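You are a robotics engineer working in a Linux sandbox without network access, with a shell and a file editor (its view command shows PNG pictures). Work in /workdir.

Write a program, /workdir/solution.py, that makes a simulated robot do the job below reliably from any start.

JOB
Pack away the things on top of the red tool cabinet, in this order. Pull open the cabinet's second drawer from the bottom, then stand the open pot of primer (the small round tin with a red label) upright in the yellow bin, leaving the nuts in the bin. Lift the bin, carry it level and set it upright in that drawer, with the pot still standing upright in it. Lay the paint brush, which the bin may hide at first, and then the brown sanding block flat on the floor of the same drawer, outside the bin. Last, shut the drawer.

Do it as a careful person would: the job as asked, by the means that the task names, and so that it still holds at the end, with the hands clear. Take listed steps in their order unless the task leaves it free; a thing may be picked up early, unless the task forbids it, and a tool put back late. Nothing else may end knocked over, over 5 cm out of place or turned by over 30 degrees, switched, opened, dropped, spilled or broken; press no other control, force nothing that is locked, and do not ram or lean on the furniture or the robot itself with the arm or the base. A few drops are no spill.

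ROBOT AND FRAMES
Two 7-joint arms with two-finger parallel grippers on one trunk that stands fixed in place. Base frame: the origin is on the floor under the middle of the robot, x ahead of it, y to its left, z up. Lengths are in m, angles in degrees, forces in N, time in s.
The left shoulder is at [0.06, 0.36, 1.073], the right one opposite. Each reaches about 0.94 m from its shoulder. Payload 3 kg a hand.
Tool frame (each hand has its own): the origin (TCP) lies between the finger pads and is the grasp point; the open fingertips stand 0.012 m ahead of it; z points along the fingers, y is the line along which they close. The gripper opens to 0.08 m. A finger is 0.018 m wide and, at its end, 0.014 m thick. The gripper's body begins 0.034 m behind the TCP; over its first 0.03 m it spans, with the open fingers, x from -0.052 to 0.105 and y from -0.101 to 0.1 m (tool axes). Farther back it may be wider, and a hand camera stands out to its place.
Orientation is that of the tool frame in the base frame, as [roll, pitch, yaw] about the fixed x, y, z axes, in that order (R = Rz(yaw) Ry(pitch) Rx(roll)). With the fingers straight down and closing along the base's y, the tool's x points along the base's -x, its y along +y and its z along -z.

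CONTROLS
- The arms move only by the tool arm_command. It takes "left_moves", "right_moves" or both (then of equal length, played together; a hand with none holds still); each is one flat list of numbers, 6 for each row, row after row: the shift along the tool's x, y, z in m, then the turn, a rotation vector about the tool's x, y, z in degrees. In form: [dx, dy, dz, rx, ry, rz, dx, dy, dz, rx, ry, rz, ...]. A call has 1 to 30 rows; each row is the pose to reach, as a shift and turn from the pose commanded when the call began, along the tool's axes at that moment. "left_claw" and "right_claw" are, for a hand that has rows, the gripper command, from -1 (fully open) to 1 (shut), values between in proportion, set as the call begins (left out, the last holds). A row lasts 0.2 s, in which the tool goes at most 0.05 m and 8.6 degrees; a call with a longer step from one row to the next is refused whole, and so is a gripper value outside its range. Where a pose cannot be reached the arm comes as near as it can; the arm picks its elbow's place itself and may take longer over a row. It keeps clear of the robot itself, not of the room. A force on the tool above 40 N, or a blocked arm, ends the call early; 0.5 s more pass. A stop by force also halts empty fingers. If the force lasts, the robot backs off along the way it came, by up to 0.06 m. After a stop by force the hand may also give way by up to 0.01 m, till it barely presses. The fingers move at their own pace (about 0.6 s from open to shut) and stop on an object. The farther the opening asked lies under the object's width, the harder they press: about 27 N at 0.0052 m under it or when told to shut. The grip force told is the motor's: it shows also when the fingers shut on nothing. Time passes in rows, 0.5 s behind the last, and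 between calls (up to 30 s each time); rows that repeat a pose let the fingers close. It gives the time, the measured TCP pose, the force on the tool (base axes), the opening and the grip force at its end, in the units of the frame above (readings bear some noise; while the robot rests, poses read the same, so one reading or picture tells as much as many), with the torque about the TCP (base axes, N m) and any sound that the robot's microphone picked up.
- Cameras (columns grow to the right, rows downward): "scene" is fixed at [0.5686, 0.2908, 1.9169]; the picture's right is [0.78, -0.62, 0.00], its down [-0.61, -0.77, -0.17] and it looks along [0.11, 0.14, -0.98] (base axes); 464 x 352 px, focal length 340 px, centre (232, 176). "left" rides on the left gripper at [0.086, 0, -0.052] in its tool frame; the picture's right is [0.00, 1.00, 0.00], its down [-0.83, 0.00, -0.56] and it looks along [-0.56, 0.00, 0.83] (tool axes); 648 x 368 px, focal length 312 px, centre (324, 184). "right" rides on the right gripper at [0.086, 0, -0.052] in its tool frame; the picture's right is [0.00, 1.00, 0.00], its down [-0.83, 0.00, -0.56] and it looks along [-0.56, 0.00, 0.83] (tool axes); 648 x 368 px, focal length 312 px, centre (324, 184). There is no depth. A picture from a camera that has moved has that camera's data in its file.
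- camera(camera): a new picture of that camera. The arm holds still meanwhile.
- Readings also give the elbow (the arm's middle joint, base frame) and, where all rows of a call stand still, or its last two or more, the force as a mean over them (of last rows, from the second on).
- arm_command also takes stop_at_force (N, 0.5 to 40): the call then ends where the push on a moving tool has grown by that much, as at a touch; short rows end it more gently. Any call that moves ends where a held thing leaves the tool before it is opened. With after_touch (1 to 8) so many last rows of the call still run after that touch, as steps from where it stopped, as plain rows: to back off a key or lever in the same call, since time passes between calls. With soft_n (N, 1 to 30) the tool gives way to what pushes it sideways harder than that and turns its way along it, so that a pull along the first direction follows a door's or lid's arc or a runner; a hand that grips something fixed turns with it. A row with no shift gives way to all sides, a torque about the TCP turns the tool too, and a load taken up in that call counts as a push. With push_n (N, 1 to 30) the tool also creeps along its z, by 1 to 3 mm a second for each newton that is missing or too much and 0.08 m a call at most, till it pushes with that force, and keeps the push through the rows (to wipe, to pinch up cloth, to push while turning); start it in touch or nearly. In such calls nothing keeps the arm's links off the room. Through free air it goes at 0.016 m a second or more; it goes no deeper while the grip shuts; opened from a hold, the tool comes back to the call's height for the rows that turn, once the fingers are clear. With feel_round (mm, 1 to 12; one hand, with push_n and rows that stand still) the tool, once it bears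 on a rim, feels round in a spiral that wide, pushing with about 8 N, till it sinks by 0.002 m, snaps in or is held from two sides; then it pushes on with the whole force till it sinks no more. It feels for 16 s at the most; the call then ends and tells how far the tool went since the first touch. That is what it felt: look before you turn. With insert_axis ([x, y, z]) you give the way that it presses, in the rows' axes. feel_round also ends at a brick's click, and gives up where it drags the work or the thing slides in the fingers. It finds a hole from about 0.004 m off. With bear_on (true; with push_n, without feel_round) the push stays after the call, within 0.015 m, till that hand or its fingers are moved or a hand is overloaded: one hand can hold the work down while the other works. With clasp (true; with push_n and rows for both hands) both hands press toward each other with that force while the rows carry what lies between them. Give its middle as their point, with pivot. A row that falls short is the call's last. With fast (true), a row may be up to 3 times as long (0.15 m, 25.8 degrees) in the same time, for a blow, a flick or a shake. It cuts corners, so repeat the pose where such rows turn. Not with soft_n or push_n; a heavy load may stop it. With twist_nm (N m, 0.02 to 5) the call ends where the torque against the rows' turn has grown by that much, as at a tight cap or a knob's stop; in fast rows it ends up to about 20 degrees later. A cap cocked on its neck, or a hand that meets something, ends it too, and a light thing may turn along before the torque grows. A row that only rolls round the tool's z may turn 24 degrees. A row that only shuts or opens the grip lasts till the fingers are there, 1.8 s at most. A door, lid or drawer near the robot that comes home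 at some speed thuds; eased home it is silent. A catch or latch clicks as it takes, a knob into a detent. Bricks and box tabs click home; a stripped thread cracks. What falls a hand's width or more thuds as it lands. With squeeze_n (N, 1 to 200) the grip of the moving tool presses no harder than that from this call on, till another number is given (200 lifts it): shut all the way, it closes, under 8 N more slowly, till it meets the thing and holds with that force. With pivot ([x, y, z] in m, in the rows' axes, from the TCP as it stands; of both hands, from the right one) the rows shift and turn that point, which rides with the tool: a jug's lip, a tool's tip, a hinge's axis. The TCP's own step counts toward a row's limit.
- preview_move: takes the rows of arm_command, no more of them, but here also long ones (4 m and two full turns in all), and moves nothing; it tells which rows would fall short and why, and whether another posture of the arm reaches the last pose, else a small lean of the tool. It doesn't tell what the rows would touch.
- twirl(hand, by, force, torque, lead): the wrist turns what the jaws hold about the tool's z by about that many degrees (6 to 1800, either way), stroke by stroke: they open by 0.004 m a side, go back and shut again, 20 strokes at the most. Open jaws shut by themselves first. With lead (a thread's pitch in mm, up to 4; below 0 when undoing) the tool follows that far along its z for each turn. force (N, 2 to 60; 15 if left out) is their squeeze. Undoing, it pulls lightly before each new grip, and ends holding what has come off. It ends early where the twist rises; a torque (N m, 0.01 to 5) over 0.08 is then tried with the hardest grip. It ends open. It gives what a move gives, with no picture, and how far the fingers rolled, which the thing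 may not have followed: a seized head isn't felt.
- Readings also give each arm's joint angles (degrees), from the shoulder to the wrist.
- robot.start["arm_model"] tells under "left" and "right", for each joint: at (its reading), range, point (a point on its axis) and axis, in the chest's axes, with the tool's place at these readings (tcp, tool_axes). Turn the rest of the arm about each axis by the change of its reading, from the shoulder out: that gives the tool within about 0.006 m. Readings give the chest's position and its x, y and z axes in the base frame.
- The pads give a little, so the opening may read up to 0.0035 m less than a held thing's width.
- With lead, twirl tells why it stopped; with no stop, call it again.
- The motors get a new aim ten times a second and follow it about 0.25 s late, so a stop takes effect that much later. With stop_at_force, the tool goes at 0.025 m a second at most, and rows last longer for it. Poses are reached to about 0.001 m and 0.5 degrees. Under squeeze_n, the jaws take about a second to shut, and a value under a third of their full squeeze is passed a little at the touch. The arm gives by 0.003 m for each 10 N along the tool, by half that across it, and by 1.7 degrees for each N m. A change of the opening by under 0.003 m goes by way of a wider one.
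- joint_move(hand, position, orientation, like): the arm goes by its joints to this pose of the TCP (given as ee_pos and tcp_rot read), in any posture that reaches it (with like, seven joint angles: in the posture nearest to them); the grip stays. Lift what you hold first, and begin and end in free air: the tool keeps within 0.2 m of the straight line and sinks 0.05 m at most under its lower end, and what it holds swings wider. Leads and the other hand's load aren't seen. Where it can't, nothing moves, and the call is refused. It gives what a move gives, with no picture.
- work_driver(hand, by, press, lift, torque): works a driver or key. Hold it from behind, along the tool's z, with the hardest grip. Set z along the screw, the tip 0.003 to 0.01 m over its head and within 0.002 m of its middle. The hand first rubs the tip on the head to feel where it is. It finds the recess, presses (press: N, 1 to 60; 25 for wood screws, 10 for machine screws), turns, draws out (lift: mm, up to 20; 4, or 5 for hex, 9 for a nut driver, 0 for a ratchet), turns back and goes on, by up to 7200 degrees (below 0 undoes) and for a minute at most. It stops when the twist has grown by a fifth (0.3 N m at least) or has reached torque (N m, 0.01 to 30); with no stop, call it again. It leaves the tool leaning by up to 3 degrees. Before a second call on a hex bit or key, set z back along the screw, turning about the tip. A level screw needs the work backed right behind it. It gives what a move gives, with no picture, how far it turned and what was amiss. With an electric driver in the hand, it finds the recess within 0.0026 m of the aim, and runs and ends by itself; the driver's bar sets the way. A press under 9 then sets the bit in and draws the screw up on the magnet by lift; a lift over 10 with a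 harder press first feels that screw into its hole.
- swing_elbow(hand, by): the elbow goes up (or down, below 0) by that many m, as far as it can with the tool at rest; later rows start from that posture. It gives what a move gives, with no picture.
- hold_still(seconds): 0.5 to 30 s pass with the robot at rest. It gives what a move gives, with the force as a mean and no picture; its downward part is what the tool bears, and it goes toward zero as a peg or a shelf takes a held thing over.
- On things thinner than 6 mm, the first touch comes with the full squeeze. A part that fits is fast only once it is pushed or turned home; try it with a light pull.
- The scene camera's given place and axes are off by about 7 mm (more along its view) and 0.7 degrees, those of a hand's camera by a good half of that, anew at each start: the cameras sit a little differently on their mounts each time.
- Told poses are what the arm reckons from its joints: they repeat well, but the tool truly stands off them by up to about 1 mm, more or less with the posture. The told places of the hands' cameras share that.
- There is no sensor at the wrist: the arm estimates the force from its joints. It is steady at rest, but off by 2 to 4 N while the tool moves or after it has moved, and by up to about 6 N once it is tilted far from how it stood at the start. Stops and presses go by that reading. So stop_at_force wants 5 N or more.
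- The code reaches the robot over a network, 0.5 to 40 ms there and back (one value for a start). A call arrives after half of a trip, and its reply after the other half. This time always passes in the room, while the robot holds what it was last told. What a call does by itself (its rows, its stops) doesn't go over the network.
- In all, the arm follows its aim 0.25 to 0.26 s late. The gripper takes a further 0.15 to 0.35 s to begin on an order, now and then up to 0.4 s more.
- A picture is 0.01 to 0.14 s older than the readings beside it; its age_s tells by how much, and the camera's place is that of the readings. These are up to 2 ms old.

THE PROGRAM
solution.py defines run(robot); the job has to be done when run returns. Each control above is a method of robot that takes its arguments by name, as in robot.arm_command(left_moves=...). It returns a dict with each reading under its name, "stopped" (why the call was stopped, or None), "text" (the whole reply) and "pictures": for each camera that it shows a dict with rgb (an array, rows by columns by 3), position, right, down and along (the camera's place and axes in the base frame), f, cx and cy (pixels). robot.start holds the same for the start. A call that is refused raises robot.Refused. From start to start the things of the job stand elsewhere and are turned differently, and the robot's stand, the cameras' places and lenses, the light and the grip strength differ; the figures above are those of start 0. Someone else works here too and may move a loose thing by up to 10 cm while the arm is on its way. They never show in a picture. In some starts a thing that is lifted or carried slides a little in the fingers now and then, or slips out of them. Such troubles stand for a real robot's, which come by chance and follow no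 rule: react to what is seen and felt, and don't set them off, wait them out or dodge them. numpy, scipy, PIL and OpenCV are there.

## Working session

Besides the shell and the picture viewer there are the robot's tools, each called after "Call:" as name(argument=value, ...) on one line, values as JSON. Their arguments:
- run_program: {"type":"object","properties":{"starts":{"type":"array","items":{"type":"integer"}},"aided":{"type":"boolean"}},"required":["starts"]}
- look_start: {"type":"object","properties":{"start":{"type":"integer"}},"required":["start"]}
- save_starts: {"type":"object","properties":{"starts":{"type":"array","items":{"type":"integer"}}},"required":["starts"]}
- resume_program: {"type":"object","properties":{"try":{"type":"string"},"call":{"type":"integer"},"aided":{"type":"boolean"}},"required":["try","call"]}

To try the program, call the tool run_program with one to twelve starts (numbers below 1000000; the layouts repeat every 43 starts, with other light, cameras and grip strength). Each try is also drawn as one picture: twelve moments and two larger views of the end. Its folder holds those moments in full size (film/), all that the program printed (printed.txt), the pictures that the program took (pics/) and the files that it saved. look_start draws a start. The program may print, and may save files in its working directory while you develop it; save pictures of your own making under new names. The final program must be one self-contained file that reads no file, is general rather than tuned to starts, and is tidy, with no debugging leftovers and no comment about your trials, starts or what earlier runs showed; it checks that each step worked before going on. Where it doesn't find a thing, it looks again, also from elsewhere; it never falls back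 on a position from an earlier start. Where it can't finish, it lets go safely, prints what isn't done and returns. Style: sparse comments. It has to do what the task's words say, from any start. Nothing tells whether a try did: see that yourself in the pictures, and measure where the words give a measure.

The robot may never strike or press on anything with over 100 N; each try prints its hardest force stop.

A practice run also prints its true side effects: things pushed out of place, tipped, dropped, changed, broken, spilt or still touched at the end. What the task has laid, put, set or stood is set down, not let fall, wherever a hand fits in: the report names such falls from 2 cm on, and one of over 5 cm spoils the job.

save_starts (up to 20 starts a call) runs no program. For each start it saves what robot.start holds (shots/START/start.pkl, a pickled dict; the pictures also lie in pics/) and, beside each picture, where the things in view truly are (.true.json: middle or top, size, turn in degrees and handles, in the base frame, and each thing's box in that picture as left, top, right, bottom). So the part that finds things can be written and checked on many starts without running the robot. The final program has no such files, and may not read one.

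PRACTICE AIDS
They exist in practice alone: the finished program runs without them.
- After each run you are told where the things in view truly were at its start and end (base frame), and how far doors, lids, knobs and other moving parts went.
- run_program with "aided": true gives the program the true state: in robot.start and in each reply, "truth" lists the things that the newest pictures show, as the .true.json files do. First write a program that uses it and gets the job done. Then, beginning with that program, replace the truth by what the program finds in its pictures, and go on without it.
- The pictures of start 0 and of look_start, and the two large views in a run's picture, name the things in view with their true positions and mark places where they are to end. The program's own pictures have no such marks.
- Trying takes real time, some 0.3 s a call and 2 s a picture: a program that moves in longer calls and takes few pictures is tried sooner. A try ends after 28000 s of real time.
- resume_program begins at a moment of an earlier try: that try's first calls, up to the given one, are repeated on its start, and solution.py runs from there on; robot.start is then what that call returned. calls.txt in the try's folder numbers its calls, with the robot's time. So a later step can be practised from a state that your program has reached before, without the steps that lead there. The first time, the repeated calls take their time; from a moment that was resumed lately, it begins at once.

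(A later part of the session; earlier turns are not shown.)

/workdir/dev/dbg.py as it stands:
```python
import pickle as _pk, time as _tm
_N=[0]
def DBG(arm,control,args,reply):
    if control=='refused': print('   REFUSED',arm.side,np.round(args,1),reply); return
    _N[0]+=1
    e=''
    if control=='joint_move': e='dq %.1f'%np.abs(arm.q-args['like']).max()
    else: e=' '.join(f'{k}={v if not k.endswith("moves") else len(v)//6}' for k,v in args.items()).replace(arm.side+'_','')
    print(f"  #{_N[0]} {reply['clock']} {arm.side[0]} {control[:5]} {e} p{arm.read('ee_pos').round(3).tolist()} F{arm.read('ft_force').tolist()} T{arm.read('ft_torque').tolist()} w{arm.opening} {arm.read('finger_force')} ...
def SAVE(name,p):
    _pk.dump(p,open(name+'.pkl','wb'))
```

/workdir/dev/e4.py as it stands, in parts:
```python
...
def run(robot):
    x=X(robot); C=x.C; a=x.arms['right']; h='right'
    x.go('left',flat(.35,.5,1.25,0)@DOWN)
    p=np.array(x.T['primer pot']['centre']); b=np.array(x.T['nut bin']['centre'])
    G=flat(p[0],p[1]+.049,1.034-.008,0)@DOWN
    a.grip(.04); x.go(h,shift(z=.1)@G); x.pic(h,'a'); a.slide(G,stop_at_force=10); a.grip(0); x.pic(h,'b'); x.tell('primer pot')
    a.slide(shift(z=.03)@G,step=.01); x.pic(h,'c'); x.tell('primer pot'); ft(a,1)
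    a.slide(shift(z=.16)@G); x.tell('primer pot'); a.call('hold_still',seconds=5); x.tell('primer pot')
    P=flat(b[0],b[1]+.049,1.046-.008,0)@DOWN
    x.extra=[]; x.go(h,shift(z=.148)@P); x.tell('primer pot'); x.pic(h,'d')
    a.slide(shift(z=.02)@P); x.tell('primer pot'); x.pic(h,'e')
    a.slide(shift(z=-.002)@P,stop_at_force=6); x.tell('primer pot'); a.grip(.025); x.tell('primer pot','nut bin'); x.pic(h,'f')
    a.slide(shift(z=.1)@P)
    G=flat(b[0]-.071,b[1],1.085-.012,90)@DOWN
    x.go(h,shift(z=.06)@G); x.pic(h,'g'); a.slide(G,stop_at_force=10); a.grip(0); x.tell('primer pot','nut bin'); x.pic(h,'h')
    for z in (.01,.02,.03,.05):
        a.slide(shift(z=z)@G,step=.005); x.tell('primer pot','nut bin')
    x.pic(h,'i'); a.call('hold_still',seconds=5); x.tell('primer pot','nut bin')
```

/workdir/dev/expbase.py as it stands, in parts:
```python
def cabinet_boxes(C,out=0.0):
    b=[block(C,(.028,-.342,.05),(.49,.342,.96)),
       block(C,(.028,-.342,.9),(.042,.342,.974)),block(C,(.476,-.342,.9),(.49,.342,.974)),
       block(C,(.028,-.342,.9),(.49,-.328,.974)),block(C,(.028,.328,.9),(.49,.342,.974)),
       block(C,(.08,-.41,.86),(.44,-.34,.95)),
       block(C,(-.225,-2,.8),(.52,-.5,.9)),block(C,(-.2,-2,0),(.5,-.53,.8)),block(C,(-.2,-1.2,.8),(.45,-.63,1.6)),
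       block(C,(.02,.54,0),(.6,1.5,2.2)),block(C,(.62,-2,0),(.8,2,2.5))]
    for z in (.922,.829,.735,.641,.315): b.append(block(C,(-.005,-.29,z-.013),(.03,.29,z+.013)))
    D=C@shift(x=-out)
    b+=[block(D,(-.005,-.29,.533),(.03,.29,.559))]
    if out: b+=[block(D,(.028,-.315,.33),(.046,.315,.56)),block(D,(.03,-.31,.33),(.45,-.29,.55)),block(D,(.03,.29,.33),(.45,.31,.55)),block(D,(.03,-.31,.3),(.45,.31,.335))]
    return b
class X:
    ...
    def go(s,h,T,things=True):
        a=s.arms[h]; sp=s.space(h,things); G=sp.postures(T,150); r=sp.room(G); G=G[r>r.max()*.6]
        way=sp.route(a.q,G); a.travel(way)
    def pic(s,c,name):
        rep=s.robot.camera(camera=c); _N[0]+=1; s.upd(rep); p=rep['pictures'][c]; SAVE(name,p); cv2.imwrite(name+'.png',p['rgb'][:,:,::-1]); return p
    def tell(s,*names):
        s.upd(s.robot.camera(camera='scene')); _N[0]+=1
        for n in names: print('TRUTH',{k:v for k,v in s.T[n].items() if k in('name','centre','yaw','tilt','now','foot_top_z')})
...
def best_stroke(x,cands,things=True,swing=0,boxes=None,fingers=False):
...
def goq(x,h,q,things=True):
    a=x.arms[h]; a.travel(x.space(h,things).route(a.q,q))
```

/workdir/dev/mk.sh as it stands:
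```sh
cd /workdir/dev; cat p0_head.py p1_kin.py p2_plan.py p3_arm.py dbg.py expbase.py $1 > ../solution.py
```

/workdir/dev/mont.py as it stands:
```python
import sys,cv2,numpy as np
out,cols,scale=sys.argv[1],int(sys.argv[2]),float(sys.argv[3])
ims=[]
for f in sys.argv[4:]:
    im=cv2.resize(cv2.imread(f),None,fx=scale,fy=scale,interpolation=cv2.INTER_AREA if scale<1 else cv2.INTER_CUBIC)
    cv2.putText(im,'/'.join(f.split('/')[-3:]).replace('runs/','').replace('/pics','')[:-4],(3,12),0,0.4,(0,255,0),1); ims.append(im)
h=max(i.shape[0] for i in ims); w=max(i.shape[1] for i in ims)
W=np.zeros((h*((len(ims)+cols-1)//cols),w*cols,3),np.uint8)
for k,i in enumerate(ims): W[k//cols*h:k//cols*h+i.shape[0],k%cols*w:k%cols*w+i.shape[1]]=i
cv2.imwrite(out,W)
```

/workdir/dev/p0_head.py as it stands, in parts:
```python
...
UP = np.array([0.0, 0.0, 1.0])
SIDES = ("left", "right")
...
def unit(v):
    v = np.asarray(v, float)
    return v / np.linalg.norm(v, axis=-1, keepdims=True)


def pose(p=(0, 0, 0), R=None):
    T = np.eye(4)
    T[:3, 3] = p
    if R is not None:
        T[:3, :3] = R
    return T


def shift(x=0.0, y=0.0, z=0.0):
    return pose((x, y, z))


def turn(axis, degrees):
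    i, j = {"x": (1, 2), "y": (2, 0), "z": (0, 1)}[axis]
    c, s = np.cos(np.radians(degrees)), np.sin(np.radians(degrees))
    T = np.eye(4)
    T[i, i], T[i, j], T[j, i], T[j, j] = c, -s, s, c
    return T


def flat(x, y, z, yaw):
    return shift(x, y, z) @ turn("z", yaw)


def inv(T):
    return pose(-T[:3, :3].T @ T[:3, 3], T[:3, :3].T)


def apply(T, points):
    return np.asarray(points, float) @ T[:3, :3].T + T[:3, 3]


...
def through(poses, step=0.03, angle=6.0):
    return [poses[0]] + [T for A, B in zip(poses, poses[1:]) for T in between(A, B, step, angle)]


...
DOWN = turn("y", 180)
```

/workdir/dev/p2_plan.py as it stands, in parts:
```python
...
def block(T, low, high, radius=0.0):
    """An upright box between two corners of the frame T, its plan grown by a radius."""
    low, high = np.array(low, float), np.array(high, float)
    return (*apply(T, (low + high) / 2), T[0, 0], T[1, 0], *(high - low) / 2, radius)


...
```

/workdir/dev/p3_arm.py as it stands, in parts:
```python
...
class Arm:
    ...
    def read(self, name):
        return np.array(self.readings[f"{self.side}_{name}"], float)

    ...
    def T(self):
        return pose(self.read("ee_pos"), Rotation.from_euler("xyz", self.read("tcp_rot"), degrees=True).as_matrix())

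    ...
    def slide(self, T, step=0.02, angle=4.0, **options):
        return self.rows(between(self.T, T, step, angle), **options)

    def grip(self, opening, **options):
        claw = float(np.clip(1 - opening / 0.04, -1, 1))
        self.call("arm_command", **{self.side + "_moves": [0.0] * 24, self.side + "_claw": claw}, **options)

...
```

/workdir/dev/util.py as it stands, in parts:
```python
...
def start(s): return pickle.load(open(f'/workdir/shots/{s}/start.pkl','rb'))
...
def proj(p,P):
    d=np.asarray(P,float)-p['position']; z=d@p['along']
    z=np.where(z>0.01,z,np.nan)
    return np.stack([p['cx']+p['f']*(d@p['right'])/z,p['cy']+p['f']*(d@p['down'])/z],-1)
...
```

Call:
run_program(starts=[4], aided=true)

```text
start 4: the program crashed; ended at 22 s after 18 calls; force stops 0; side effects: none; picture: runs/009_start4/film.png
truly, at the start (base frame, m): fifth tool cabinet drawer middle [0.715, 0.05, 0.433], slid to 0.0 (shut 0.0, open 0.375); primer pot middle [0.737, -0.186, 0.997], turned -101.0 degrees; nut bin top [0.71, 0.05, 0.964], turned -180.0 degrees; nut bin middle [0.71, 0.05, 1.022], turned -180.0 degrees; paint brush middle [0.925, 0.095, 0.968], turned -160.0 degrees; sanding block middle [0.662, 0.294, 0.975], turned -27.0 degrees; nut middle [0.756, -0.028, 0.968], turned 41.0 degrees; nut middle [0.757, 0.099, 0.968], turned 51.0 degrees
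truly, at the end (base frame, m): fifth tool cabinet drawer middle [0.715, 0.05, 0.433], slid to 0.0 (shut 0.0, open 0.375); primer pot middle [0.737, -0.186, 0.997], turned -101.0 degrees; nut bin top [0.71, 0.05, 0.964], turned 180.0 degrees; nut bin middle [0.71, 0.05, 1.022], turned 180.0 degrees; paint brush middle [0.925, 0.095, 0.968], turned -160.0 degrees; sanding block middle [0.662, 0.294, 0.975], turned -27.0 degrees; nut middle [0.756, -0.028, 0.968], turned 41.0 degrees; nut middle [0.716, 0.013, 0.968], turned 42.0 degrees; nut middle [0.742, 0.022, 0.968], turned 26.0 degrees; nut middle [0.676, 0.017, 0.968], turned 54.0 degrees; nut middle [0.707, 0.058, 0.968], turned 42.0 degrees; nut middle [0.749, 0.069, 0.968], turned 14.0 degrees; nut middle [0.665, 0.061, 0.968], turned 48.0 degrees; nut middle [0.757, 0.099, 0.968], turned 51.0 degrees; nut middle [0.71, 0.101, 0.968], turned 1.0 degrees; top tool cabinet drawer middle [0.721, 0.05, 0.872], slid to 0.0 (shut 0.0, open 0.375)
truly, parts that move: fifth tool cabinet drawer slides from 0 (shut) to 375 (open) mm: 0 at the start, 0 to 0 on the way, 0 at the end; top tool cabinet drawer slides from 0 (shut) to 375 (open) mm: 0 at the start, 0 to 0 on the way, 0 at the end; second tool cabinet drawer slides from 0 (shut) to 375 (open) mm: 0 at the start, 0 to 0 on the way, 0 at the end; third tool cabinet drawer slides from 0 (shut) to 375 (open) mm: 0 at the start, 0 to 0 on the way, 0 at the end
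#5 6.8 r joint dq 1.4 p[0.737, -0.137, 1.126] F[0.3, 0.9, 0.5] T[-0.19, 0.1, 0.1] w0.0399 0.1 q[12, 31, 9, 67, -5, 82, 21] 
  #7 11.0 r arm_c moves=5 stop_at_force=10 p[0.737, -0.136, 1.05] F[0.1, 1.3, 1.4] T[-0.02, -0.03, -0.04] w0.0399 0.1 q[11, 31, 9, 78, -4, 71, 21] stopped in row 5 (right hand): the force on the tool changed by as much as was asked; the commanded pose now lies on the row's line, as far along as the tool got
  #8 12.9 r arm_c moves=4 claw=1.0 p[0.737, -0.137, 1.05] F[-0.8, 0.9, 2.7] T[-0.01, -0.23, 0.0] w0.0 28.3 q[11, 31, 9, 78, -5, 71, 21] 
TRUTH {'name': 'primer pot', 'centre': [0.737, -0.186, 0.997], 'yaw': -101.0, 'tilt': 0, 'foot_top_z': [0.96, 1.034]}
  #11 13.7 r arm_c moves=1 p[0.737, -0.137, 1.055] F[-0.7, 1.1, -0.3] T[-0.29, -0.01, -0.05] w0.0 27.7 q[12, 32, 9, 76, -5, 73, 21] 
TRUTH {'name': 'primer pot', 'centre': [0.737, -0.186, 0.997], 'yaw': -101.0, 'tilt': 0, 'foot_top_z': [0.96, 1.034]}
  #14 14.8 r hold_ seconds=0.5 p[0.737, -0.137, 1.055] F[-0.1, 1.1, -0.3] T[-0.25, 0.07, -0.05] w0.0 28.6 q[12, 32, 9, 76, -5, 73, 21] 
  #15 16.7 r arm_c moves=7 p[0.737, -0.137, 1.186] F[-0.1, -0.1, -1.5] T[0.01, 0.04, 0.04] w0.0 27.8 q[13, 34, 9, 52, -5, 93, 20] 
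TRUTH {'name': 'primer pot', 'centre': [0.737, -0.186, 0.997], 'yaw': -101.0, 'tilt': 0, 'foot_top_z': [0.96, 1.034]}
  #17 22.2 r hold_ seconds=5 p[0.737, -0.137, 1.186] F[-0.6, 0.8, -0.8] T[-0.17, 0.03, -0.02] w0.0 27.4 q[13, 34, 9, 52, -5, 94, 20] 
TRUTH {'name': 'primer pot', 'centre': [0.737, -0.186, 0.997], 'yaw': -101.0, 'tilt': 0, 'foot_top_z': [0.96, 1.034]}
Traceback (most recent call last):
  File "solution.py", line 540, in run
    x.extra=[]; x.go(h,shift(z=.148)@P); x.tell('primer pot'); x.pic(h,'d')
                ~~~~^^^^^^^^^^^^^^^^^^^
  File "solution.py", line 503, in go
    a=s.arms[h]; sp=s.space(h,things); G=sp.postures(T,150); r=sp.room(G); G=G[r>r.max()*.6]
                                                                                 ~~~~~^^
ValueError: zero-size array to reduction operation maximum which has no identity
```

```bash
cd /workdir; python3 dev/mont.py dev/v.png 2 1.1 runs/009_start4/[a-b].png
```

```text
(no output)
```

View /workdir/dev/v.png

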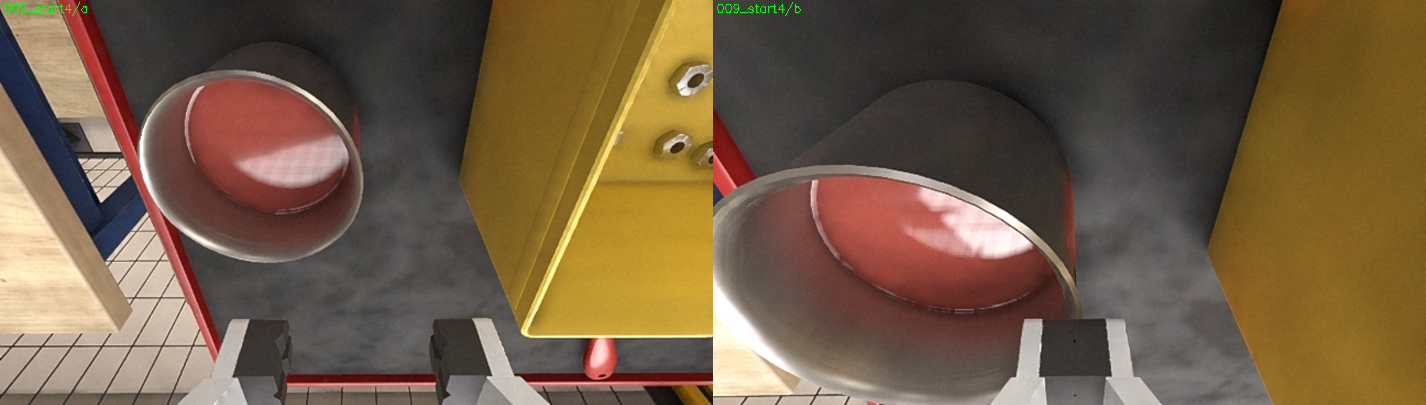

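```bash
cd /workdir/dev; python3 - <<'E'
s=open('e4.py').read()
s=s.replace("a=x.arms['right']; h='right'","a=x.arms['left']; h='left'").replace("x.go('left',flat(.35,.5,1.25,0)@DOWN)","x.go('right',flat(.35,-.5,1.25,0)@DOWN)")
s=s.replace("G=flat(p[0],p[1]+.049,1.034-.008,0)@DOWN","G=flat(p[0],p[1],1.034-.006,-45)@shift(y=.049)@DOWN")
open('e4.py','w').write(s)
E
sh mk.sh e4.py
```

```text
(no output)
```

Call:
run_program(starts=[36], aided=true)

```text
start 36: the program crashed; ended at 0 s after 0 calls; force stops 0; side effects: none; picture: runs/010_start36/film.png
truly, at the start (base frame, m): fifth tool cabinet drawer middle [0.715, 0.25, 0.433], slid to 0.0 (shut 0.0, open 0.375); primer pot middle [0.676, 0.001, 0.997], turned -18.0 degrees; nut bin top [0.71, 0.25, 0.964], turned -180.0 degrees; nut bin middle [0.71, 0.25, 1.022], turned -180.0 degrees; paint brush middle [0.926, 0.192, 0.968], turned 128.0 degrees; sanding block middle [0.828, 0.47, 0.975], turned 160.0 degrees; nut middle [0.703, 0.181, 0.968], turned 16.0 degrees; nut middle [0.707, 0.258, 0.968], turned 42.0 degrees; nut middle [0.71, 0.301, 0.968], turned 1.0 degrees
truly, at the end (base frame, m): fifth tool cabinet drawer middle [0.715, 0.25, 0.433], slid to 0.0 (shut 0.0, open 0.375); primer pot middle [0.676, 0.001, 0.997], turned -18.0 degrees; nut bin top [0.71, 0.25, 0.964], turned -180.0 degrees; nut bin middle [0.71, 0.25, 1.022], turned -180.0 degrees; paint brush middle [0.926, 0.192, 0.968], turned 128.0 degrees; sanding block middle [0.828, 0.47, 0.975], turned 160.0 degrees; nut middle [0.703, 0.181, 0.968], turned 16.0 degrees; nut middle [0.707, 0.258, 0.968], turned 42.0 degrees; nut middle [0.71, 0.301, 0.968], turned 1.0 degrees
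truly, parts that move: fifth tool cabinet drawer slides from 0 (shut) to 375 (open) mm: 0 at the start, 0 to 0 on the way, 0 at the end
Traceback (most recent call last):
  File "solution.py", line 533, in run
    x.go('right',flat(.35,-.5,1.25,0)@DOWN)
    ~~~~^^^^^^^^^^^^^^^^^^^^^^^^^^^^^^^^^^^
  File "solution.py", line 503, in go
    a=s.arms[h]; sp=s.space(h,things); G=sp.postures(T,150); r=sp.room(G); G=G[r>r.max()*.6]
                                                                                 ~~~~~^^
ValueError: zero-size array to reduction operation maximum which has no identity
```

```bash
cd /workdir/dev; sed -i 's/flat(.35,-.5,1.25,0)/flat(.3,-.3,1.25,0)/' e4.py; sed -i 's/block(C,(-.2,-1.2,.8),(.45,-.63,1.6))/block(C,(-.12,-1.2,.8),(.45,-.64,1.6))/' expbase.py; sh mk.sh e4.py
```

```text
(no output)
```

Call:
run_program(starts=[36], aided=true)

```text
start 36: the program ran to its end; ended at 61 s after 53 calls; force stops 0; side effects: nut bin is still touched; picture: runs/011_start36/film.png
truly, at the start (base frame, m): fifth tool cabinet drawer middle [0.715, 0.25, 0.433], slid to 0.0 (shut 0.0, open 0.375); primer pot middle [0.676, 0.001, 0.997], turned -18.0 degrees; nut bin top [0.71, 0.25, 0.964], turned -180.0 degrees; nut bin middle [0.71, 0.25, 1.022], turned -180.0 degrees; paint brush middle [0.926, 0.192, 0.968], turned 128.0 degrees; sanding block middle [0.828, 0.47, 0.975], turned 160.0 degrees; nut middle [0.703, 0.181, 0.968], turned 16.0 degrees; nut middle [0.707, 0.258, 0.968], turned 42.0 degrees; nut middle [0.71, 0.301, 0.968], turned 1.0 degrees
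truly, at the end (base frame, m): fifth tool cabinet drawer middle [0.715, 0.25, 0.433], slid to 0.0 (shut 0.0, open 0.375); primer pot middle [0.704, 0.252, 1.054], turned 26.0 degrees; nut bin middle [0.708, 0.251, 1.067], turned -180.0 degrees; paint brush middle [0.926, 0.192, 0.968], turned 128.0 degrees; sanding block middle [0.828, 0.47, 0.975], turned 160.0 degrees; nut middle [0.669, 0.218, 1.016], turned 54.0 degrees; nut middle [0.661, 0.312, 1.016], turned 31.0 degrees; nut middle [0.662, 0.181, 1.016], turned 41.0 degrees; nut middle [0.697, 0.182, 1.013], turned 16.0 degrees; nut middle [0.75, 0.173, 1.009], turned 40.0 degrees; top tool cabinet drawer middle [0.721, 0.25, 0.872], slid to 0.0 (shut 0.0, open 0.375); press ram middle [0.57, -0.47, 1.146], slid to 0.0 (shut 0.0, open 0.045); second tool cabinet drawer middle [0.721, 0.25, 0.779], slid to 0.0 (shut 0.0, open 0.375); press die middle [0.57, -0.47, 1.018], slid to -0.0 (shut 0.0, open 0.007); third tool cabinet drawer middle [0.721, 0.25, 0.685], slid to 0.0 (shut 0.0, open 0.375)
truly, parts that move: fifth tool cabinet drawer slides from 0 (shut) to 375 (open) mm: 0 at the start, 0 to 0 on the way, 0 at the end; top tool cabinet drawer slides from 0 (shut) to 375 (open) mm: 0 at the start, 0 to 0 on the way, 0 at the end; second tool cabinet drawer slides from 0 (shut) to 375 (open) mm: 0 at the start, 0 to 0 on the way, 0 at the end; third tool cabinet drawer slides from 0 (shut) to 375 (open) mm: 0 at the start, 0 to 0 on the way, 0 at the end; press ram slides from 0 (shut) to 45 (open) mm: 0 at the start, 0 to 0 on the way, 0 at the end; press die slides from 0 (shut) to 7 (open) mm: -0 at the start, -0 to -0 on the way, -0 at the end
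8 0.0 q[12, 9, -3, 97, 1, 74, 69] 
  #37 44.7 l joint dq 5.1 p[0.638, 0.25, 1.133] F[1.6, -0.2, 0.4] T[0.07, 0.18, -0.24] w0.0248 0.0 q[14, 5, -4, 103, 0, 72, 100] 
  #39 47.7 l arm_c moves=4 stop_at_force=10 p[0.639, 0.25, 1.072] F[-0.2, 0.9, -0.4] T[-0.08, -0.09, -0.05] w0.0248 0.1 q[14, 7, -3, 109, 1, 64, 100] 
  #40 49.7 l arm_c moves=4 claw=1.0 p[0.639, 0.25, 1.072] F[0.6, 0.4, -0.3] T[-0.14, -0.41, -0.08] w0.0032 28.5 q[14, 7, -3, 110, 0, 63, 100] 
TRUTH {'name': 'primer pot', 'centre': [0.71, 0.251, 1.009], 'yaw': 26.0, 'tilt': 0, 'foot_top_z': [0.972, 1.046]}
TRUTH {'name': 'nut bin', 'centre': [0.712, 0.25, 1.022], 'yaw': 180.0, 'tilt': 0, 'foot_top_z': [0.96, 1.085]}
  #43 50.9 l arm_c moves=3 p[0.639, 0.25, 1.08] F[1.3, 0.1, -6.2] T[0.34, 0.5, -0.2] w0.003 28.7 q[14, 7, -3, 108, 1, 66, 100] 
TRUTH {'name': 'primer pot', 'centre': [0.706, 0.251, 1.013], 'yaw': 26.0, 'tilt': 3, 'foot_top_z': [0.972, 1.054]}
TRUTH {'name': 'nut bin', 'centre': [0.709, 0.25, 1.026], 'yaw': 180.0, 'tilt': 3, 'foot_top_z': [0.96, 1.093]}
  #45 52.2 l arm_c moves=3 p[0.639, 0.25, 1.096] F[0.8, 0.7, -8.0] T[0.01, 0.56, -0.11] w0.0036 28.6 q[14, 6, -3, 108, 0, 66, 101] 
TRUTH {'name': 'primer pot', 'centre': [0.705, 0.252, 1.028], 'yaw': 26.0, 'tilt': 4, 'foot_top_z': [0.986, 1.07]}
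TRUTH {'name': 'nut bin', 'centre': [0.709, 0.251, 1.041], 'yaw': -180.0, 'tilt': 4, 'foot_top_z': [0.974, 1.109]}
  #47 53.2 l arm_c moves=2 p[0.639, 0.25, 1.103] F[-0.4, 0.5, -8.6] T[-0.08, 0.56, -0.18] w0.0036 29.0 q[14, 6, -3, 106, 0, 68, 101] 
TRUTH {'name': 'primer pot', 'centre': [0.704, 0.251, 1.034], 'yaw': 26.0, 'tilt': 5, 'foot_top_z': [0.992, 1.077]}
TRUTH {'name': 'nut bin', 'centre': [0.708, 0.25, 1.047], 'yaw': -180.0, 'tilt': 5, 'foot_top_z': [0.979, 1.116]}
  #49 54.8 l arm_c moves=5 p[0.639, 0.251, 1.123] F[0.4, -1.2, -8.2] T[0.24, 0.71, -0.18] w0.0036 29.3 q[14, 5, -3, 104, 1, 70, 100] 
TRUTH {'name': 'primer pot', 'centre': [0.704, 0.252, 1.054], 'yaw': 26.0, 'tilt': 5, 'foot_top_z': [1.012, 1.097]}
TRUTH {'name': 'nut bin', 'centre': [0.708, 0.251, 1.067], 'yaw': -180.0, 'tilt': 5, 'foot_top_z': [0.998, 1.136]}
  #52 60.5 l hold_ seconds=5 p[0.639, 0.251, 1.123] F[0.8, -0.9, -8.4] T[0.17, 0.75, -0.19] w0.0038 28.7 q[14, 5, -3, 104, 1, 70, 100] 
TRUTH {'name': 'primer pot', 'centre': [0.704, 0.252, 1.054], 'yaw': 26.0, 'tilt': 5, 'foot_top_z': [1.011, 1.096]}
TRUTH {'name': 'nut bin', 'centre': [0.708, 0.251, 1.067], 'yaw': -180.0, 'tilt': 5, 'foot_top_z': [0.997, 1.136]}
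```

```bash
cd /workdir; head -42 runs/011_start36/printed.txt | cut -c1-190 | sed "s/'name': //; s/'centre': //; s/'foot_top_z'//" | grep -v joint; python3 dev/mont.py dev/v.png 3 .8 runs/011_start36/[b-i].png
```

```text
  #4 7.0 l arm_c moves=4 claw=0.0 p[0.384, 0.344, 1.235] F[0.1, 0.3, 0.0] T[-0.09, -0.09, -0.15] w0.04 0.0 q[1, -42, 1, 132, 1, 89, 2] 
  #10 18.2 l arm_c moves=5 stop_at_force=10 p[0.711, 0.035, 1.028] F[0.0, 0.3, 0.0] T[-0.03, 0.05, 0.06] w0.04 0.0 q[19, 36, 10, 74, -6, 71, -16] 
  #11 20.1 l arm_c moves=4 claw=1.0 p[0.711, 0.034, 1.029] F[2.5, -1.4, 1.6] T[-0.34, 0.35, 0.13] w0.0028 28.9 q[19, 36, 11, 73, -6, 71, -16] 
TRUTH {'primer pot', [0.675, 0.001, 0.997], 'yaw': -19.0, 'tilt': 0, : [0.96, 1.035]}
  #14 21.4 l arm_c moves=3 p[0.71, 0.036, 1.056] F[0.0, 0.5, -3.1] T[0.07, -0.13, -0.25] w0.0028 29.4 q[20, 35, 10, 72, -7, 74, -15] 
TRUTH {'primer pot', [0.675, 0.003, 1.023], 'yaw': -19.0, 'tilt': 3, : [0.983, 1.063]}
  #17 22.5 l hold_ seconds=0.5 p[0.71, 0.036, 1.057] F[-0.8, -0.1, -3.0] T[0.15, -0.2, -0.17] w0.0028 29.2 q[20, 35, 10, 71, -7, 74, -15] 
  #18 24.5 l arm_c moves=7 p[0.711, 0.036, 1.189] F[0.6, 1.3, -4.5] T[0.04, 0.04, -0.16] w0.0028 29.1 q[22, 42, 10, 39, -7, 99, -16] 
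TRUTH {'primer pot', [0.676, 0.003, 1.156], 'yaw': -19.0, 'tilt': 2, : [1.117, 1.195]}
  #20 30.1 l hold_ seconds=5 p[0.711, 0.036, 1.188] F[-1.2, -0.9, -3.8] T[0.24, -0.21, -0.25] w0.0028 28.3 q[22, 42, 10, 38, -7, 99, -16] 
TRUTH {'primer pot', [0.676, 0.003, 1.155], 'yaw': -19.0, 'tilt': 2, : [1.116, 1.194]}
TRUTH {'primer pot', [0.708, 0.251, 1.153], 'yaw': 26.0, 'tilt': 2, : [1.114, 1.193]}
  #26 34.9 l arm_c moves=7 p[0.711, 0.299, 1.058] F[0.3, 0.7, -3.3] T[0.28, -0.07, 0.16] w0.0028 28.7 q[5, 19, 0, 95, 0, 66, 5] 
TRUTH {'primer pot', [0.709, 0.25, 1.025], 'yaw': 26.0, 'tilt': 2, : [0.986, 1.064]}
  #29 36.7 l arm_c moves=2 stop_at_force=6 p[0.71, 0.299, 1.041] F[1.0, 0.5, -1.8] T[0.11, 0.02, 0.04] w0.0028 28.7 q[5, 19, 0, 97, 1, 64, 5] stopped in row 2 (left hand): the force on the t
TRUTH {'primer pot', [0.708, 0.25, 1.01], 'yaw': 26.0, 'tilt': 1, : [0.972, 1.047]}
  #31 38.4 l arm_c moves=4 claw=0.375 p[0.71, 0.298, 1.042] F[1.1, 1.2, 1.0] T[0.08, 0.11, -0.14] w0.0248 0.1 q[5, 20, 0, 97, 0, 64, 6] 
TRUTH {'primer pot', [0.708, 0.251, 1.009], 'yaw': 26.0, 'tilt': 0, : [0.972, 1.046]}
TRUTH {'nut bin', [0.71, 0.25, 1.022], 'yaw': -180.0, 'tilt': 0, : [0.96, 1.085]}
  #34 40.1 l arm_c moves=5 p[0.71, 0.299, 1.138] F[-0.3, 0.4, -0.1] T[-0.1, -0.05, -0.05] w0.0248 0.1 q[5, 17, 0, 86, 0, 77, 6] 
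  #39 47.7 l arm_c moves=4 stop_at_force=10 p[0.639, 0.25, 1.072] F[-0.2, 0.9, -0.4] T[-0.08, -0.09, -0.05] w0.0248 0.1 q[14, 7, -3, 109, 1, 64, 100] 
  #40 49.7 l arm_c moves=4 claw=1.0 p[0.639, 0.25, 1.072] F[0.6, 0.4, -0.3] T[-0.14, -0.41, -0.08] w0.0032 28.5 q[14, 7, -3, 110, 0, 63, 100] 
TRUTH {'primer pot', [0.71, 0.251, 1.009], 'yaw': 26.0, 'tilt': 0, : [0.972, 1.046]}
TRUTH {'nut bin', [0.712, 0.25, 1.022], 'yaw': 180.0, 'tilt': 0, : [0.96, 1.085]}
  #43 50.9 l arm_c moves=3 p[0.639, 0.25, 1.08] F[1.3, 0.1, -6.2] T[0.34, 0.5, -0.2] w0.003 28.7 q[14, 7, -3, 108, 1, 66, 100] 
TRUTH {'primer pot', [0.706, 0.251, 1.013], 'yaw': 26.0, 'tilt': 3, : [0.972, 1.054]}
TRUTH {'nut bin', [0.709, 0.25, 1.026], 'yaw': 180.0, 'tilt': 3, : [0.96, 1.093]}
  #45 52.2 l arm_c moves=3 p[0.639, 0.25, 1.096] F[0.8, 0.7, -8.0] T[0.01, 0.56, -0.11] w0.0036 28.6 q[14, 6, -3, 108, 0, 66, 101] 
TRUTH {'primer pot', [0.705, 0.252, 1.028], 'yaw': 26.0, 'tilt': 4, : [0.986, 1.07]}
TRUTH {'nut bin', [0.709, 0.251, 1.041], 'yaw': -180.0, 'tilt': 4, : [0.974, 1.109]}
```

View /workdir/dev/v.png

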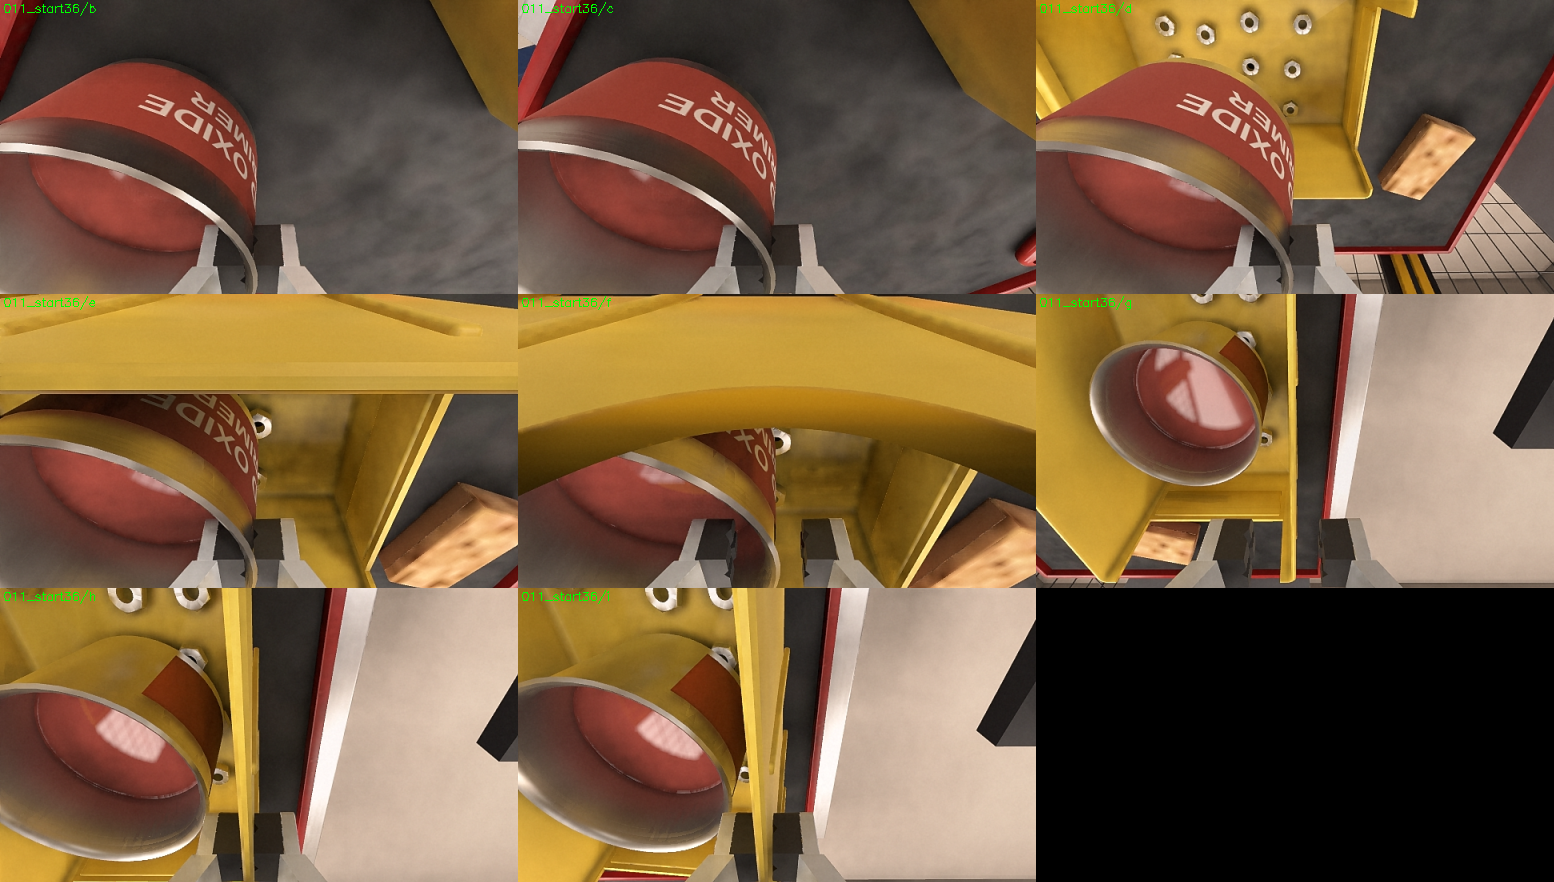

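```bash
cd /workdir/dev; cat > e5.py <<'E'
def run(robot):
    x=X(robot); C=x.C
    t=x.T['paint brush']; B=flat(*t['centre'][:2],.96,t['yaw'])
    h='left' if np.hypot(*(B[:2,3]-[.06,.36]))<np.hypot(*(B[:2,3]-[.06,-.36])) else 'right'; a=x.arms[h]
    o='left' if h=='right' else 'right'
    x.go(o,flat(.3,-.3 if o=='right' else .3,1.25,0)@DOWN)
    b=x.T['nut bin']; x.extra=[block(flat(*b['centre'][:2],0,b['yaw']),(-.075,-.118,.96),(.075,.118,1.085))]
    p=apply(B,(-.065,0,.016)); d=p-a.kin.shoulder; az=np.degrees(np.arctan2(d[1],d[0]))
    c=[]
    for tilt in (45,50,55):
      for da in (-10,0,10):
        G=flat(*p,az+da)@turn('y',180-tilt)@turn('z',180)@shift(.009,0,-.012)
        back=-unit([d[0],d[1],0])
        c.append((h,through([shift(*(back*.01+UP*.03))@G,G,shift(*(back*.06))@G]),(tilt,da,G)))
    r=best_stroke(x,[(u,v,w[:2]) for u,v,w in c],boxes=cabinet_boxes(C)[6:]); _,h,path,qs,info=r[0]; G=[w[2] for u,v,w in c if w[:2]==info][0]
    print(G.round(2),qs.round()); a.grip(0)
    goq(x,h,qs[0]); x.pic(h,'a'); a.slide(shift(z=.008)@G); a.slide(shift(z=-.008)@G,stop_at_force=5,step=.004); x.pic(h,'b'); x.tell('paint brush')
    for k in range(3):
        a.slide(shift(*(back*.02))@a.T,step=.005,push_n=6,insert_axis=(a.T[:3,:3].T@-UP).tolist()); x.tell('paint brush')
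    x.pic(h,'c'); a.slide(shift(z=.04)@a.T); x.pic(h,'d'); x.tell('paint brush')
E
sh mk.sh e5.py
```

```text
(no output)
```

Call:
run_program(starts=[17], aided=true)

```text
start 17: the program crashed; ended at 4 s after 3 calls; force stops 0; side effects: none; picture: runs/012_start17/film.png
truly, at the start (base frame, m): fifth tool cabinet drawer middle [0.715, 0.25, 0.433], slid to 0.0 (shut 0.0, open 0.375); primer pot middle [0.72, 0.054, 0.997], turned 20.0 degrees; nut bin top [0.71, 0.25, 0.964], turned -180.0 degrees; nut bin middle [0.71, 0.25, 1.022], turned -180.0 degrees; paint brush middle [0.975, 0.19, 0.968], turned 121.0 degrees; sanding block middle [0.802, 0.504, 0.975], turned 118.0 degrees; nut middle [0.71, 0.301, 0.968], turned 1.0 degrees; nut middle [0.703, 0.181, 0.968], turned 16.0 degrees; nut middle [0.716, 0.213, 0.968], turned 42.0 degrees; nut middle [0.749, 0.269, 0.968], turned 14.0 degrees; nut middle [0.756, 0.172, 0.968], turned 41.0 degrees; nut middle [0.742, 0.222, 0.968], turned 26.0 degrees; top tool cabinet drawer middle [0.721, 0.25, 0.872], slid to 0.0 (shut 0.0, open 0.375)
truly, at the end (base frame, m): fifth tool cabinet drawer middle [0.715, 0.25, 0.433], slid to 0.0 (shut 0.0, open 0.375); primer pot middle [0.72, 0.054, 0.997], turned 20.0 degrees; nut bin top [0.71, 0.25, 0.964], turned -180.0 degrees; nut bin middle [0.71, 0.25, 1.022], turned -180.0 degrees; paint brush middle [0.975, 0.19, 0.968], turned 121.0 degrees; sanding block middle [0.802, 0.504, 0.975], turned 118.0 degrees; press ram middle [0.57, -0.47, 1.146], slid to 0.0 (shut 0.0, open 0.045); nut middle [0.71, 0.301, 0.968], turned 1.0 degrees; press die middle [0.57, -0.47, 1.018], slid to -0.0 (shut 0.0, open 0.007); nut middle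 [0.716, 0.213, 0.968], turned 42.0 degrees; nut middle [0.703, 0.181, 0.968], turned 16.0 degrees; nut middle [0.749, 0.269, 0.968], turned 14.0 degrees; nut middle [0.742, 0.222, 0.968], turned 26.0 degrees; nut middle [0.756, 0.172, 0.968], turned 41.0 degrees; top tool cabinet drawer middle [0.721, 0.25, 0.872], slid to 0.0 (shut 0.0, open 0.375)
truly, parts that move: fifth tool cabinet drawer slides from 0 (shut) to 375 (open) mm: 0 at the start, 0 to 0 on the way, 0 at the end; top tool cabinet drawer slides from 0 (shut) to 375 (open) mm: 0 at the start, 0 to 0 on the way, 0 at the end; press ram slides from 0 (shut) to 45 (open) mm: 0 at the start, 0 to 0 on the way, 0 at the end; press die slides from 0 (shut) to 7 (open) mm: -0 at the start, -0 to -0 on the way, -0 at the end
  #1 1.3 r joint dq 2.1 p[0.439, -0.097, 1.29] F[0.5, -1.5, 0.9] T[0.29, 0.21, -0.17] w0.08 0.0 q[34, -16, 2, 104, -2, 92, 37] 
  #2 2.6 r joint dq 3.1 p[0.373, -0.212, 1.29] F[-0.5, -1.2, 0.0] T[0.27, 0.03, 0.04] w0.08 0.1 q[30, -36, -2, 120, -4, 95, 30] 
  #3 3.9 r joint dq 2.4 p[0.3, -0.3, 1.25] F[0.4, -1.5, -1.2] T[0.29, 0.07, 0.06] w0.08 0.0 q[29, -56, -8, 137, -7, 98, 24] 
0 of 9 []
Traceback (most recent call last):
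  File "solution.py", line 543, in run
    r=best_stroke(x,[(u,v,w[:2]) for u,v,w in c],boxes=cabinet_boxes(C)[6:]); _,h,path,qs,info=r[0]; G=[w[2] for u,v,w in c if w[:2]==info][0]
                                                                                               ~^^^
IndexError: list index out of range
```

```bash
cd /workdir/dev; sed -i 's/p=apply(B,(-.065,0,.016))/p=apply(B,(.045,0,.016))/' e5.py; sh mk.sh e5.py
```

```text
(no output)
```

Call:
run_program(starts=[17], aided=true)

```text
start 17: the program crashed; ended at 15 s after 9 calls; force stops 0; side effects: none; picture: runs/013_start17/film.png
truly, at the start (base frame, m): fifth tool cabinet drawer middle [0.715, 0.25, 0.433], slid to 0.0 (shut 0.0, open 0.375); primer pot middle [0.72, 0.054, 0.997], turned 20.0 degrees; nut bin top [0.71, 0.25, 0.964], turned -180.0 degrees; nut bin middle [0.71, 0.25, 1.022], turned -180.0 degrees; paint brush middle [0.975, 0.19, 0.968], turned 121.0 degrees; sanding block middle [0.802, 0.504, 0.975], turned 118.0 degrees; nut middle [0.71, 0.301, 0.968], turned 1.0 degrees; nut middle [0.703, 0.181, 0.968], turned 16.0 degrees; nut middle [0.716, 0.213, 0.968], turned 42.0 degrees; nut middle [0.749, 0.269, 0.968], turned 14.0 degrees; nut middle [0.756, 0.172, 0.968], turned 41.0 degrees; nut middle [0.742, 0.222, 0.968], turned 26.0 degrees; top tool cabinet drawer middle [0.721, 0.25, 0.872], slid to 0.0 (shut 0.0, open 0.375)
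truly, at the end (base frame, m): fifth tool cabinet drawer middle [0.715, 0.25, 0.433], slid to 0.0 (shut 0.0, open 0.375); primer pot middle [0.72, 0.054, 0.997], turned 20.0 degrees; nut bin middle [0.706, 0.248, 1.022], turned 179.0 degrees; paint brush middle [0.975, 0.19, 0.968], turned 121.0 degrees; sanding block middle [0.802, 0.504, 0.975], turned 118.0 degrees; top tool cabinet drawer middle [0.721, 0.25, 0.872], slid to 0.0 (shut 0.0, open 0.375); second tool cabinet drawer middle [0.721, 0.25, 0.779], slid to 0.0 (shut 0.0, open 0.375); press ram middle [0.57, -0.47, 1.146], slid to 0.0 (shut 0.0, open 0.045); press die middle [0.57, -0.47, 1.018], slid to -0.0 (shut 0.0, open 0.007); third tool cabinet drawer middle [0.721, 0.25, 0.685], slid to 0.0 (shut 0.0, open 0.375)
truly, parts that move: fifth tool cabinet drawer slides from 0 (shut) to 375 (open) mm: 0 at the start, 0 to 0 on the way, 0 at the end; top tool cabinet drawer slides from 0 (shut) to 375 (open) mm: 0 at the start, 0 to 0 on the way, 0 at the end; second tool cabinet drawer slides from 0 (shut) to 375 (open) mm: 0 at the start, 0 to 0 on the way, 0 at the end; third tool cabinet drawer slides from 0 (shut) to 375 (open) mm: 0 at the start, 0 to 0 on the way, 0 at the end; press ram slides from 0 (shut) to 45 (open) mm: 0 at the start, 0 to 0 on the way, 0 at the end; press die slides from 0 (shut) to 7 (open) mm: -0 at the start, -0 to -0 on the way, -0 at the end
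1.29] F[-1.7, -2.9, -1.0] T[0.32, -0.29, 0.06] w0.08 0.1 q[30, -36, -2, 120, -4, 95, 30] 
  #3 4.8 r joint dq 2.6 p[0.3, -0.3, 1.25] F[0.4, -1.0, 0.8] T[0.28, 0.09, 0.13] w0.08 0.0 q[29, -56, -8, 137, -7, 98, 24] 
9 of 9 [(np.float64(0.08), 'left', (55, 0)), (np.float64(0.08), 'left', (55, -10)), (np.float64(0.08), 'left', (55, 10)), (np.float64(0.08), 'left', (50, 0)), (np.float64(0.08), 'left', (50, 10))]
[[ 0.57 -0.15  0.81  0.95]
 [-0.08 -0.99 -0.12  0.23]
 [ 0.82  0.   -0.57  0.99]
 [ 0.    0.    0.    1.  ]] [[   8.   52.    1.   71.   -2.    2. -178.]
 [   8.   54.    1.   69.   -2.    2. -178.]
 [   8.   57.    1.   66.   -2.    2. -178.]
 [   8.   52.    0.   75.   -2.   -2. -178.]
 [   8.   48.    0.   82.   -2.   -5. -178.]
 [   8.   45.   -0.   89.   -2.   -8. -178.]]
  #4 7.3 l arm_c moves=4 claw=1.0 p[0.408, 0.351, 1.178] F[1.6, 1.3, 0.3] T[-0.12, 0.12, 0.22] w0.0 23.1 q[3, -39, -2, 139, -1, 80, 2] 
  #5 8.8 l joint dq 0.3 p[0.545, 0.336, 1.195] F[0.3, 0.3, 0.5] T[-0.03, 0.21, 0.1] w0.0 22.9 q[5, -21, -1, 125, -1, 64, -34] 
  #6 10.4 l joint dq 3.4 p[0.676, 0.314, 1.186] F[1.2, -1.2, -1.1] T[0.05, 0.07, 0.25] w0.0 23.3 q[9, -2, -4, 111, -1, 49, -70] 
  #7 12.0 l joint dq 1.1 p[0.792, 0.287, 1.152] F[2.5, -1.2, -0.3] T[0.0, 0.27, 0.35] w0.0 23.2 q[7, 16, -1, 98, -1, 33, -106] 
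  #8 13.5 l joint dq 2.6 p[0.882, 0.258, 1.095] F[2.2, -1.4, 1.1] T[0.02, 0.39, 0.35] w0.0 22.6 q[5, 34, 2, 84, -4, 18, -141] 
  #9 15.0 l joint dq 8.9 p[0.928, 0.236, 1.038] F[1.6, -2.0, 0.3] T[-0.13, 0.07, 0.4] w0.0 23.3 q[7, 48, 1, 74, -3, 6, -170] stopped (left hand): the arm was blocked; the commanded pose is now the measured one
Traceback (most recent call last):
  File "solution.py", line 545, in run
    goq(x,h,qs[0]); x.pic(h,'a'); a.slide(shift(z=.008)@G); a.slide(shift(z=-.008)@G,stop_at_force=5,step=.004); x.pic(h,'b'); x.tell('paint brush')
    ~~~^^^^^^^^^^^
  File "solution.py", line 528, in goq
    a=x.arms[h]; a.travel(x.space(h,things).route(a.q,q))
                 ~~~~~~~~^^^^^^^^^^^^^^^^^^^^^^^^^^^^^^^^
  File "solution.py", line 462, in travel
    raise Trouble(f"the {self.side} arm was stopped: {stopped}")
<run_path>.Trouble: the left arm was stopped: stopped (left hand): the arm was blocked; the commanded pose is now the measured one
```

```bash
cd /workdir/dev; cat > t3.py <<'E'
exec(open('p0_head.py').read()+open('p1_kin.py').read())
from util import *
F=[];ims=[];O=[]
for s in range(60):
    st=start(s)
    for h in SIDES:
        p=st['pictures'][h]; T=pose(st[h+'_ee_pos'],Rotation.from_euler('xyz',st[h+'_tcp_rot'],degrees=True).as_matrix())
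        F.append((p['f'],p['cx'],p['cy'],*p['rgb'].shape[:2],*apply(inv(T),p['position']),*(T[:3,:3].T@p['along']),st[h+'_grip_width']))
        r=.0001; Y,Z=np.meshgrid(np.arange(-.075,.075,r),np.arange(.025,-.03,-r)); P=np.stack([Y*0+.009,Y,Z],-1)
        uv=proj(p,apply(T,P)).astype(np.float32)-.5
        ims.append(cv2.remap(p['rgb'][:,:,::-1],uv[...,0],uv[...,1],cv2.INTER_CUBIC))
F=np.array(F); print(F.mean(0).round(4),F.std(0).round(4),F.min(0).round(3),F.max(0).round(3),sep='\n')
a=[ims[0],ims[7],np.median(ims,0).astype(np.uint8)]
for im in a:
    for y in np.arange(-.07,.075,.01):
        for z in np.arange(.02,-.03,-.01): cv2.circle(im,(int((y+.075)/r),int((.025-z)/r)),2,(0,255,0),-1)
cv2.imwrite('v.png',cv2.resize(np.vstack(a),None,fx=.8,fy=.8))
E
python3 t3.py
```

```text
[ 3.120e+02  3.240e+02  1.840e+02  3.680e+02  6.480e+02  8.650e-02
  2.000e-04 -5.190e-02 -5.623e-01  0.000e+00  8.269e-01  8.000e-02]
[0.     0.     0.     0.     0.     0.001  0.001  0.0004 0.0006 0.0009
 0.0004 0.0001]
[ 3.12e+02  3.24e+02  1.84e+02  3.68e+02  6.48e+02  8.40e-02 -2.00e-03
 -5.20e-02 -5.64e-01 -2.00e-03  8.26e-01  8.00e-02]
[ 3.12e+02  3.24e+02  1.84e+02  3.68e+02  6.48e+02  8.90e-02  3.00e-03
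 -4.90e-02 -5.61e-01  2.00e-03  8.28e-01  8.00e-02]
```

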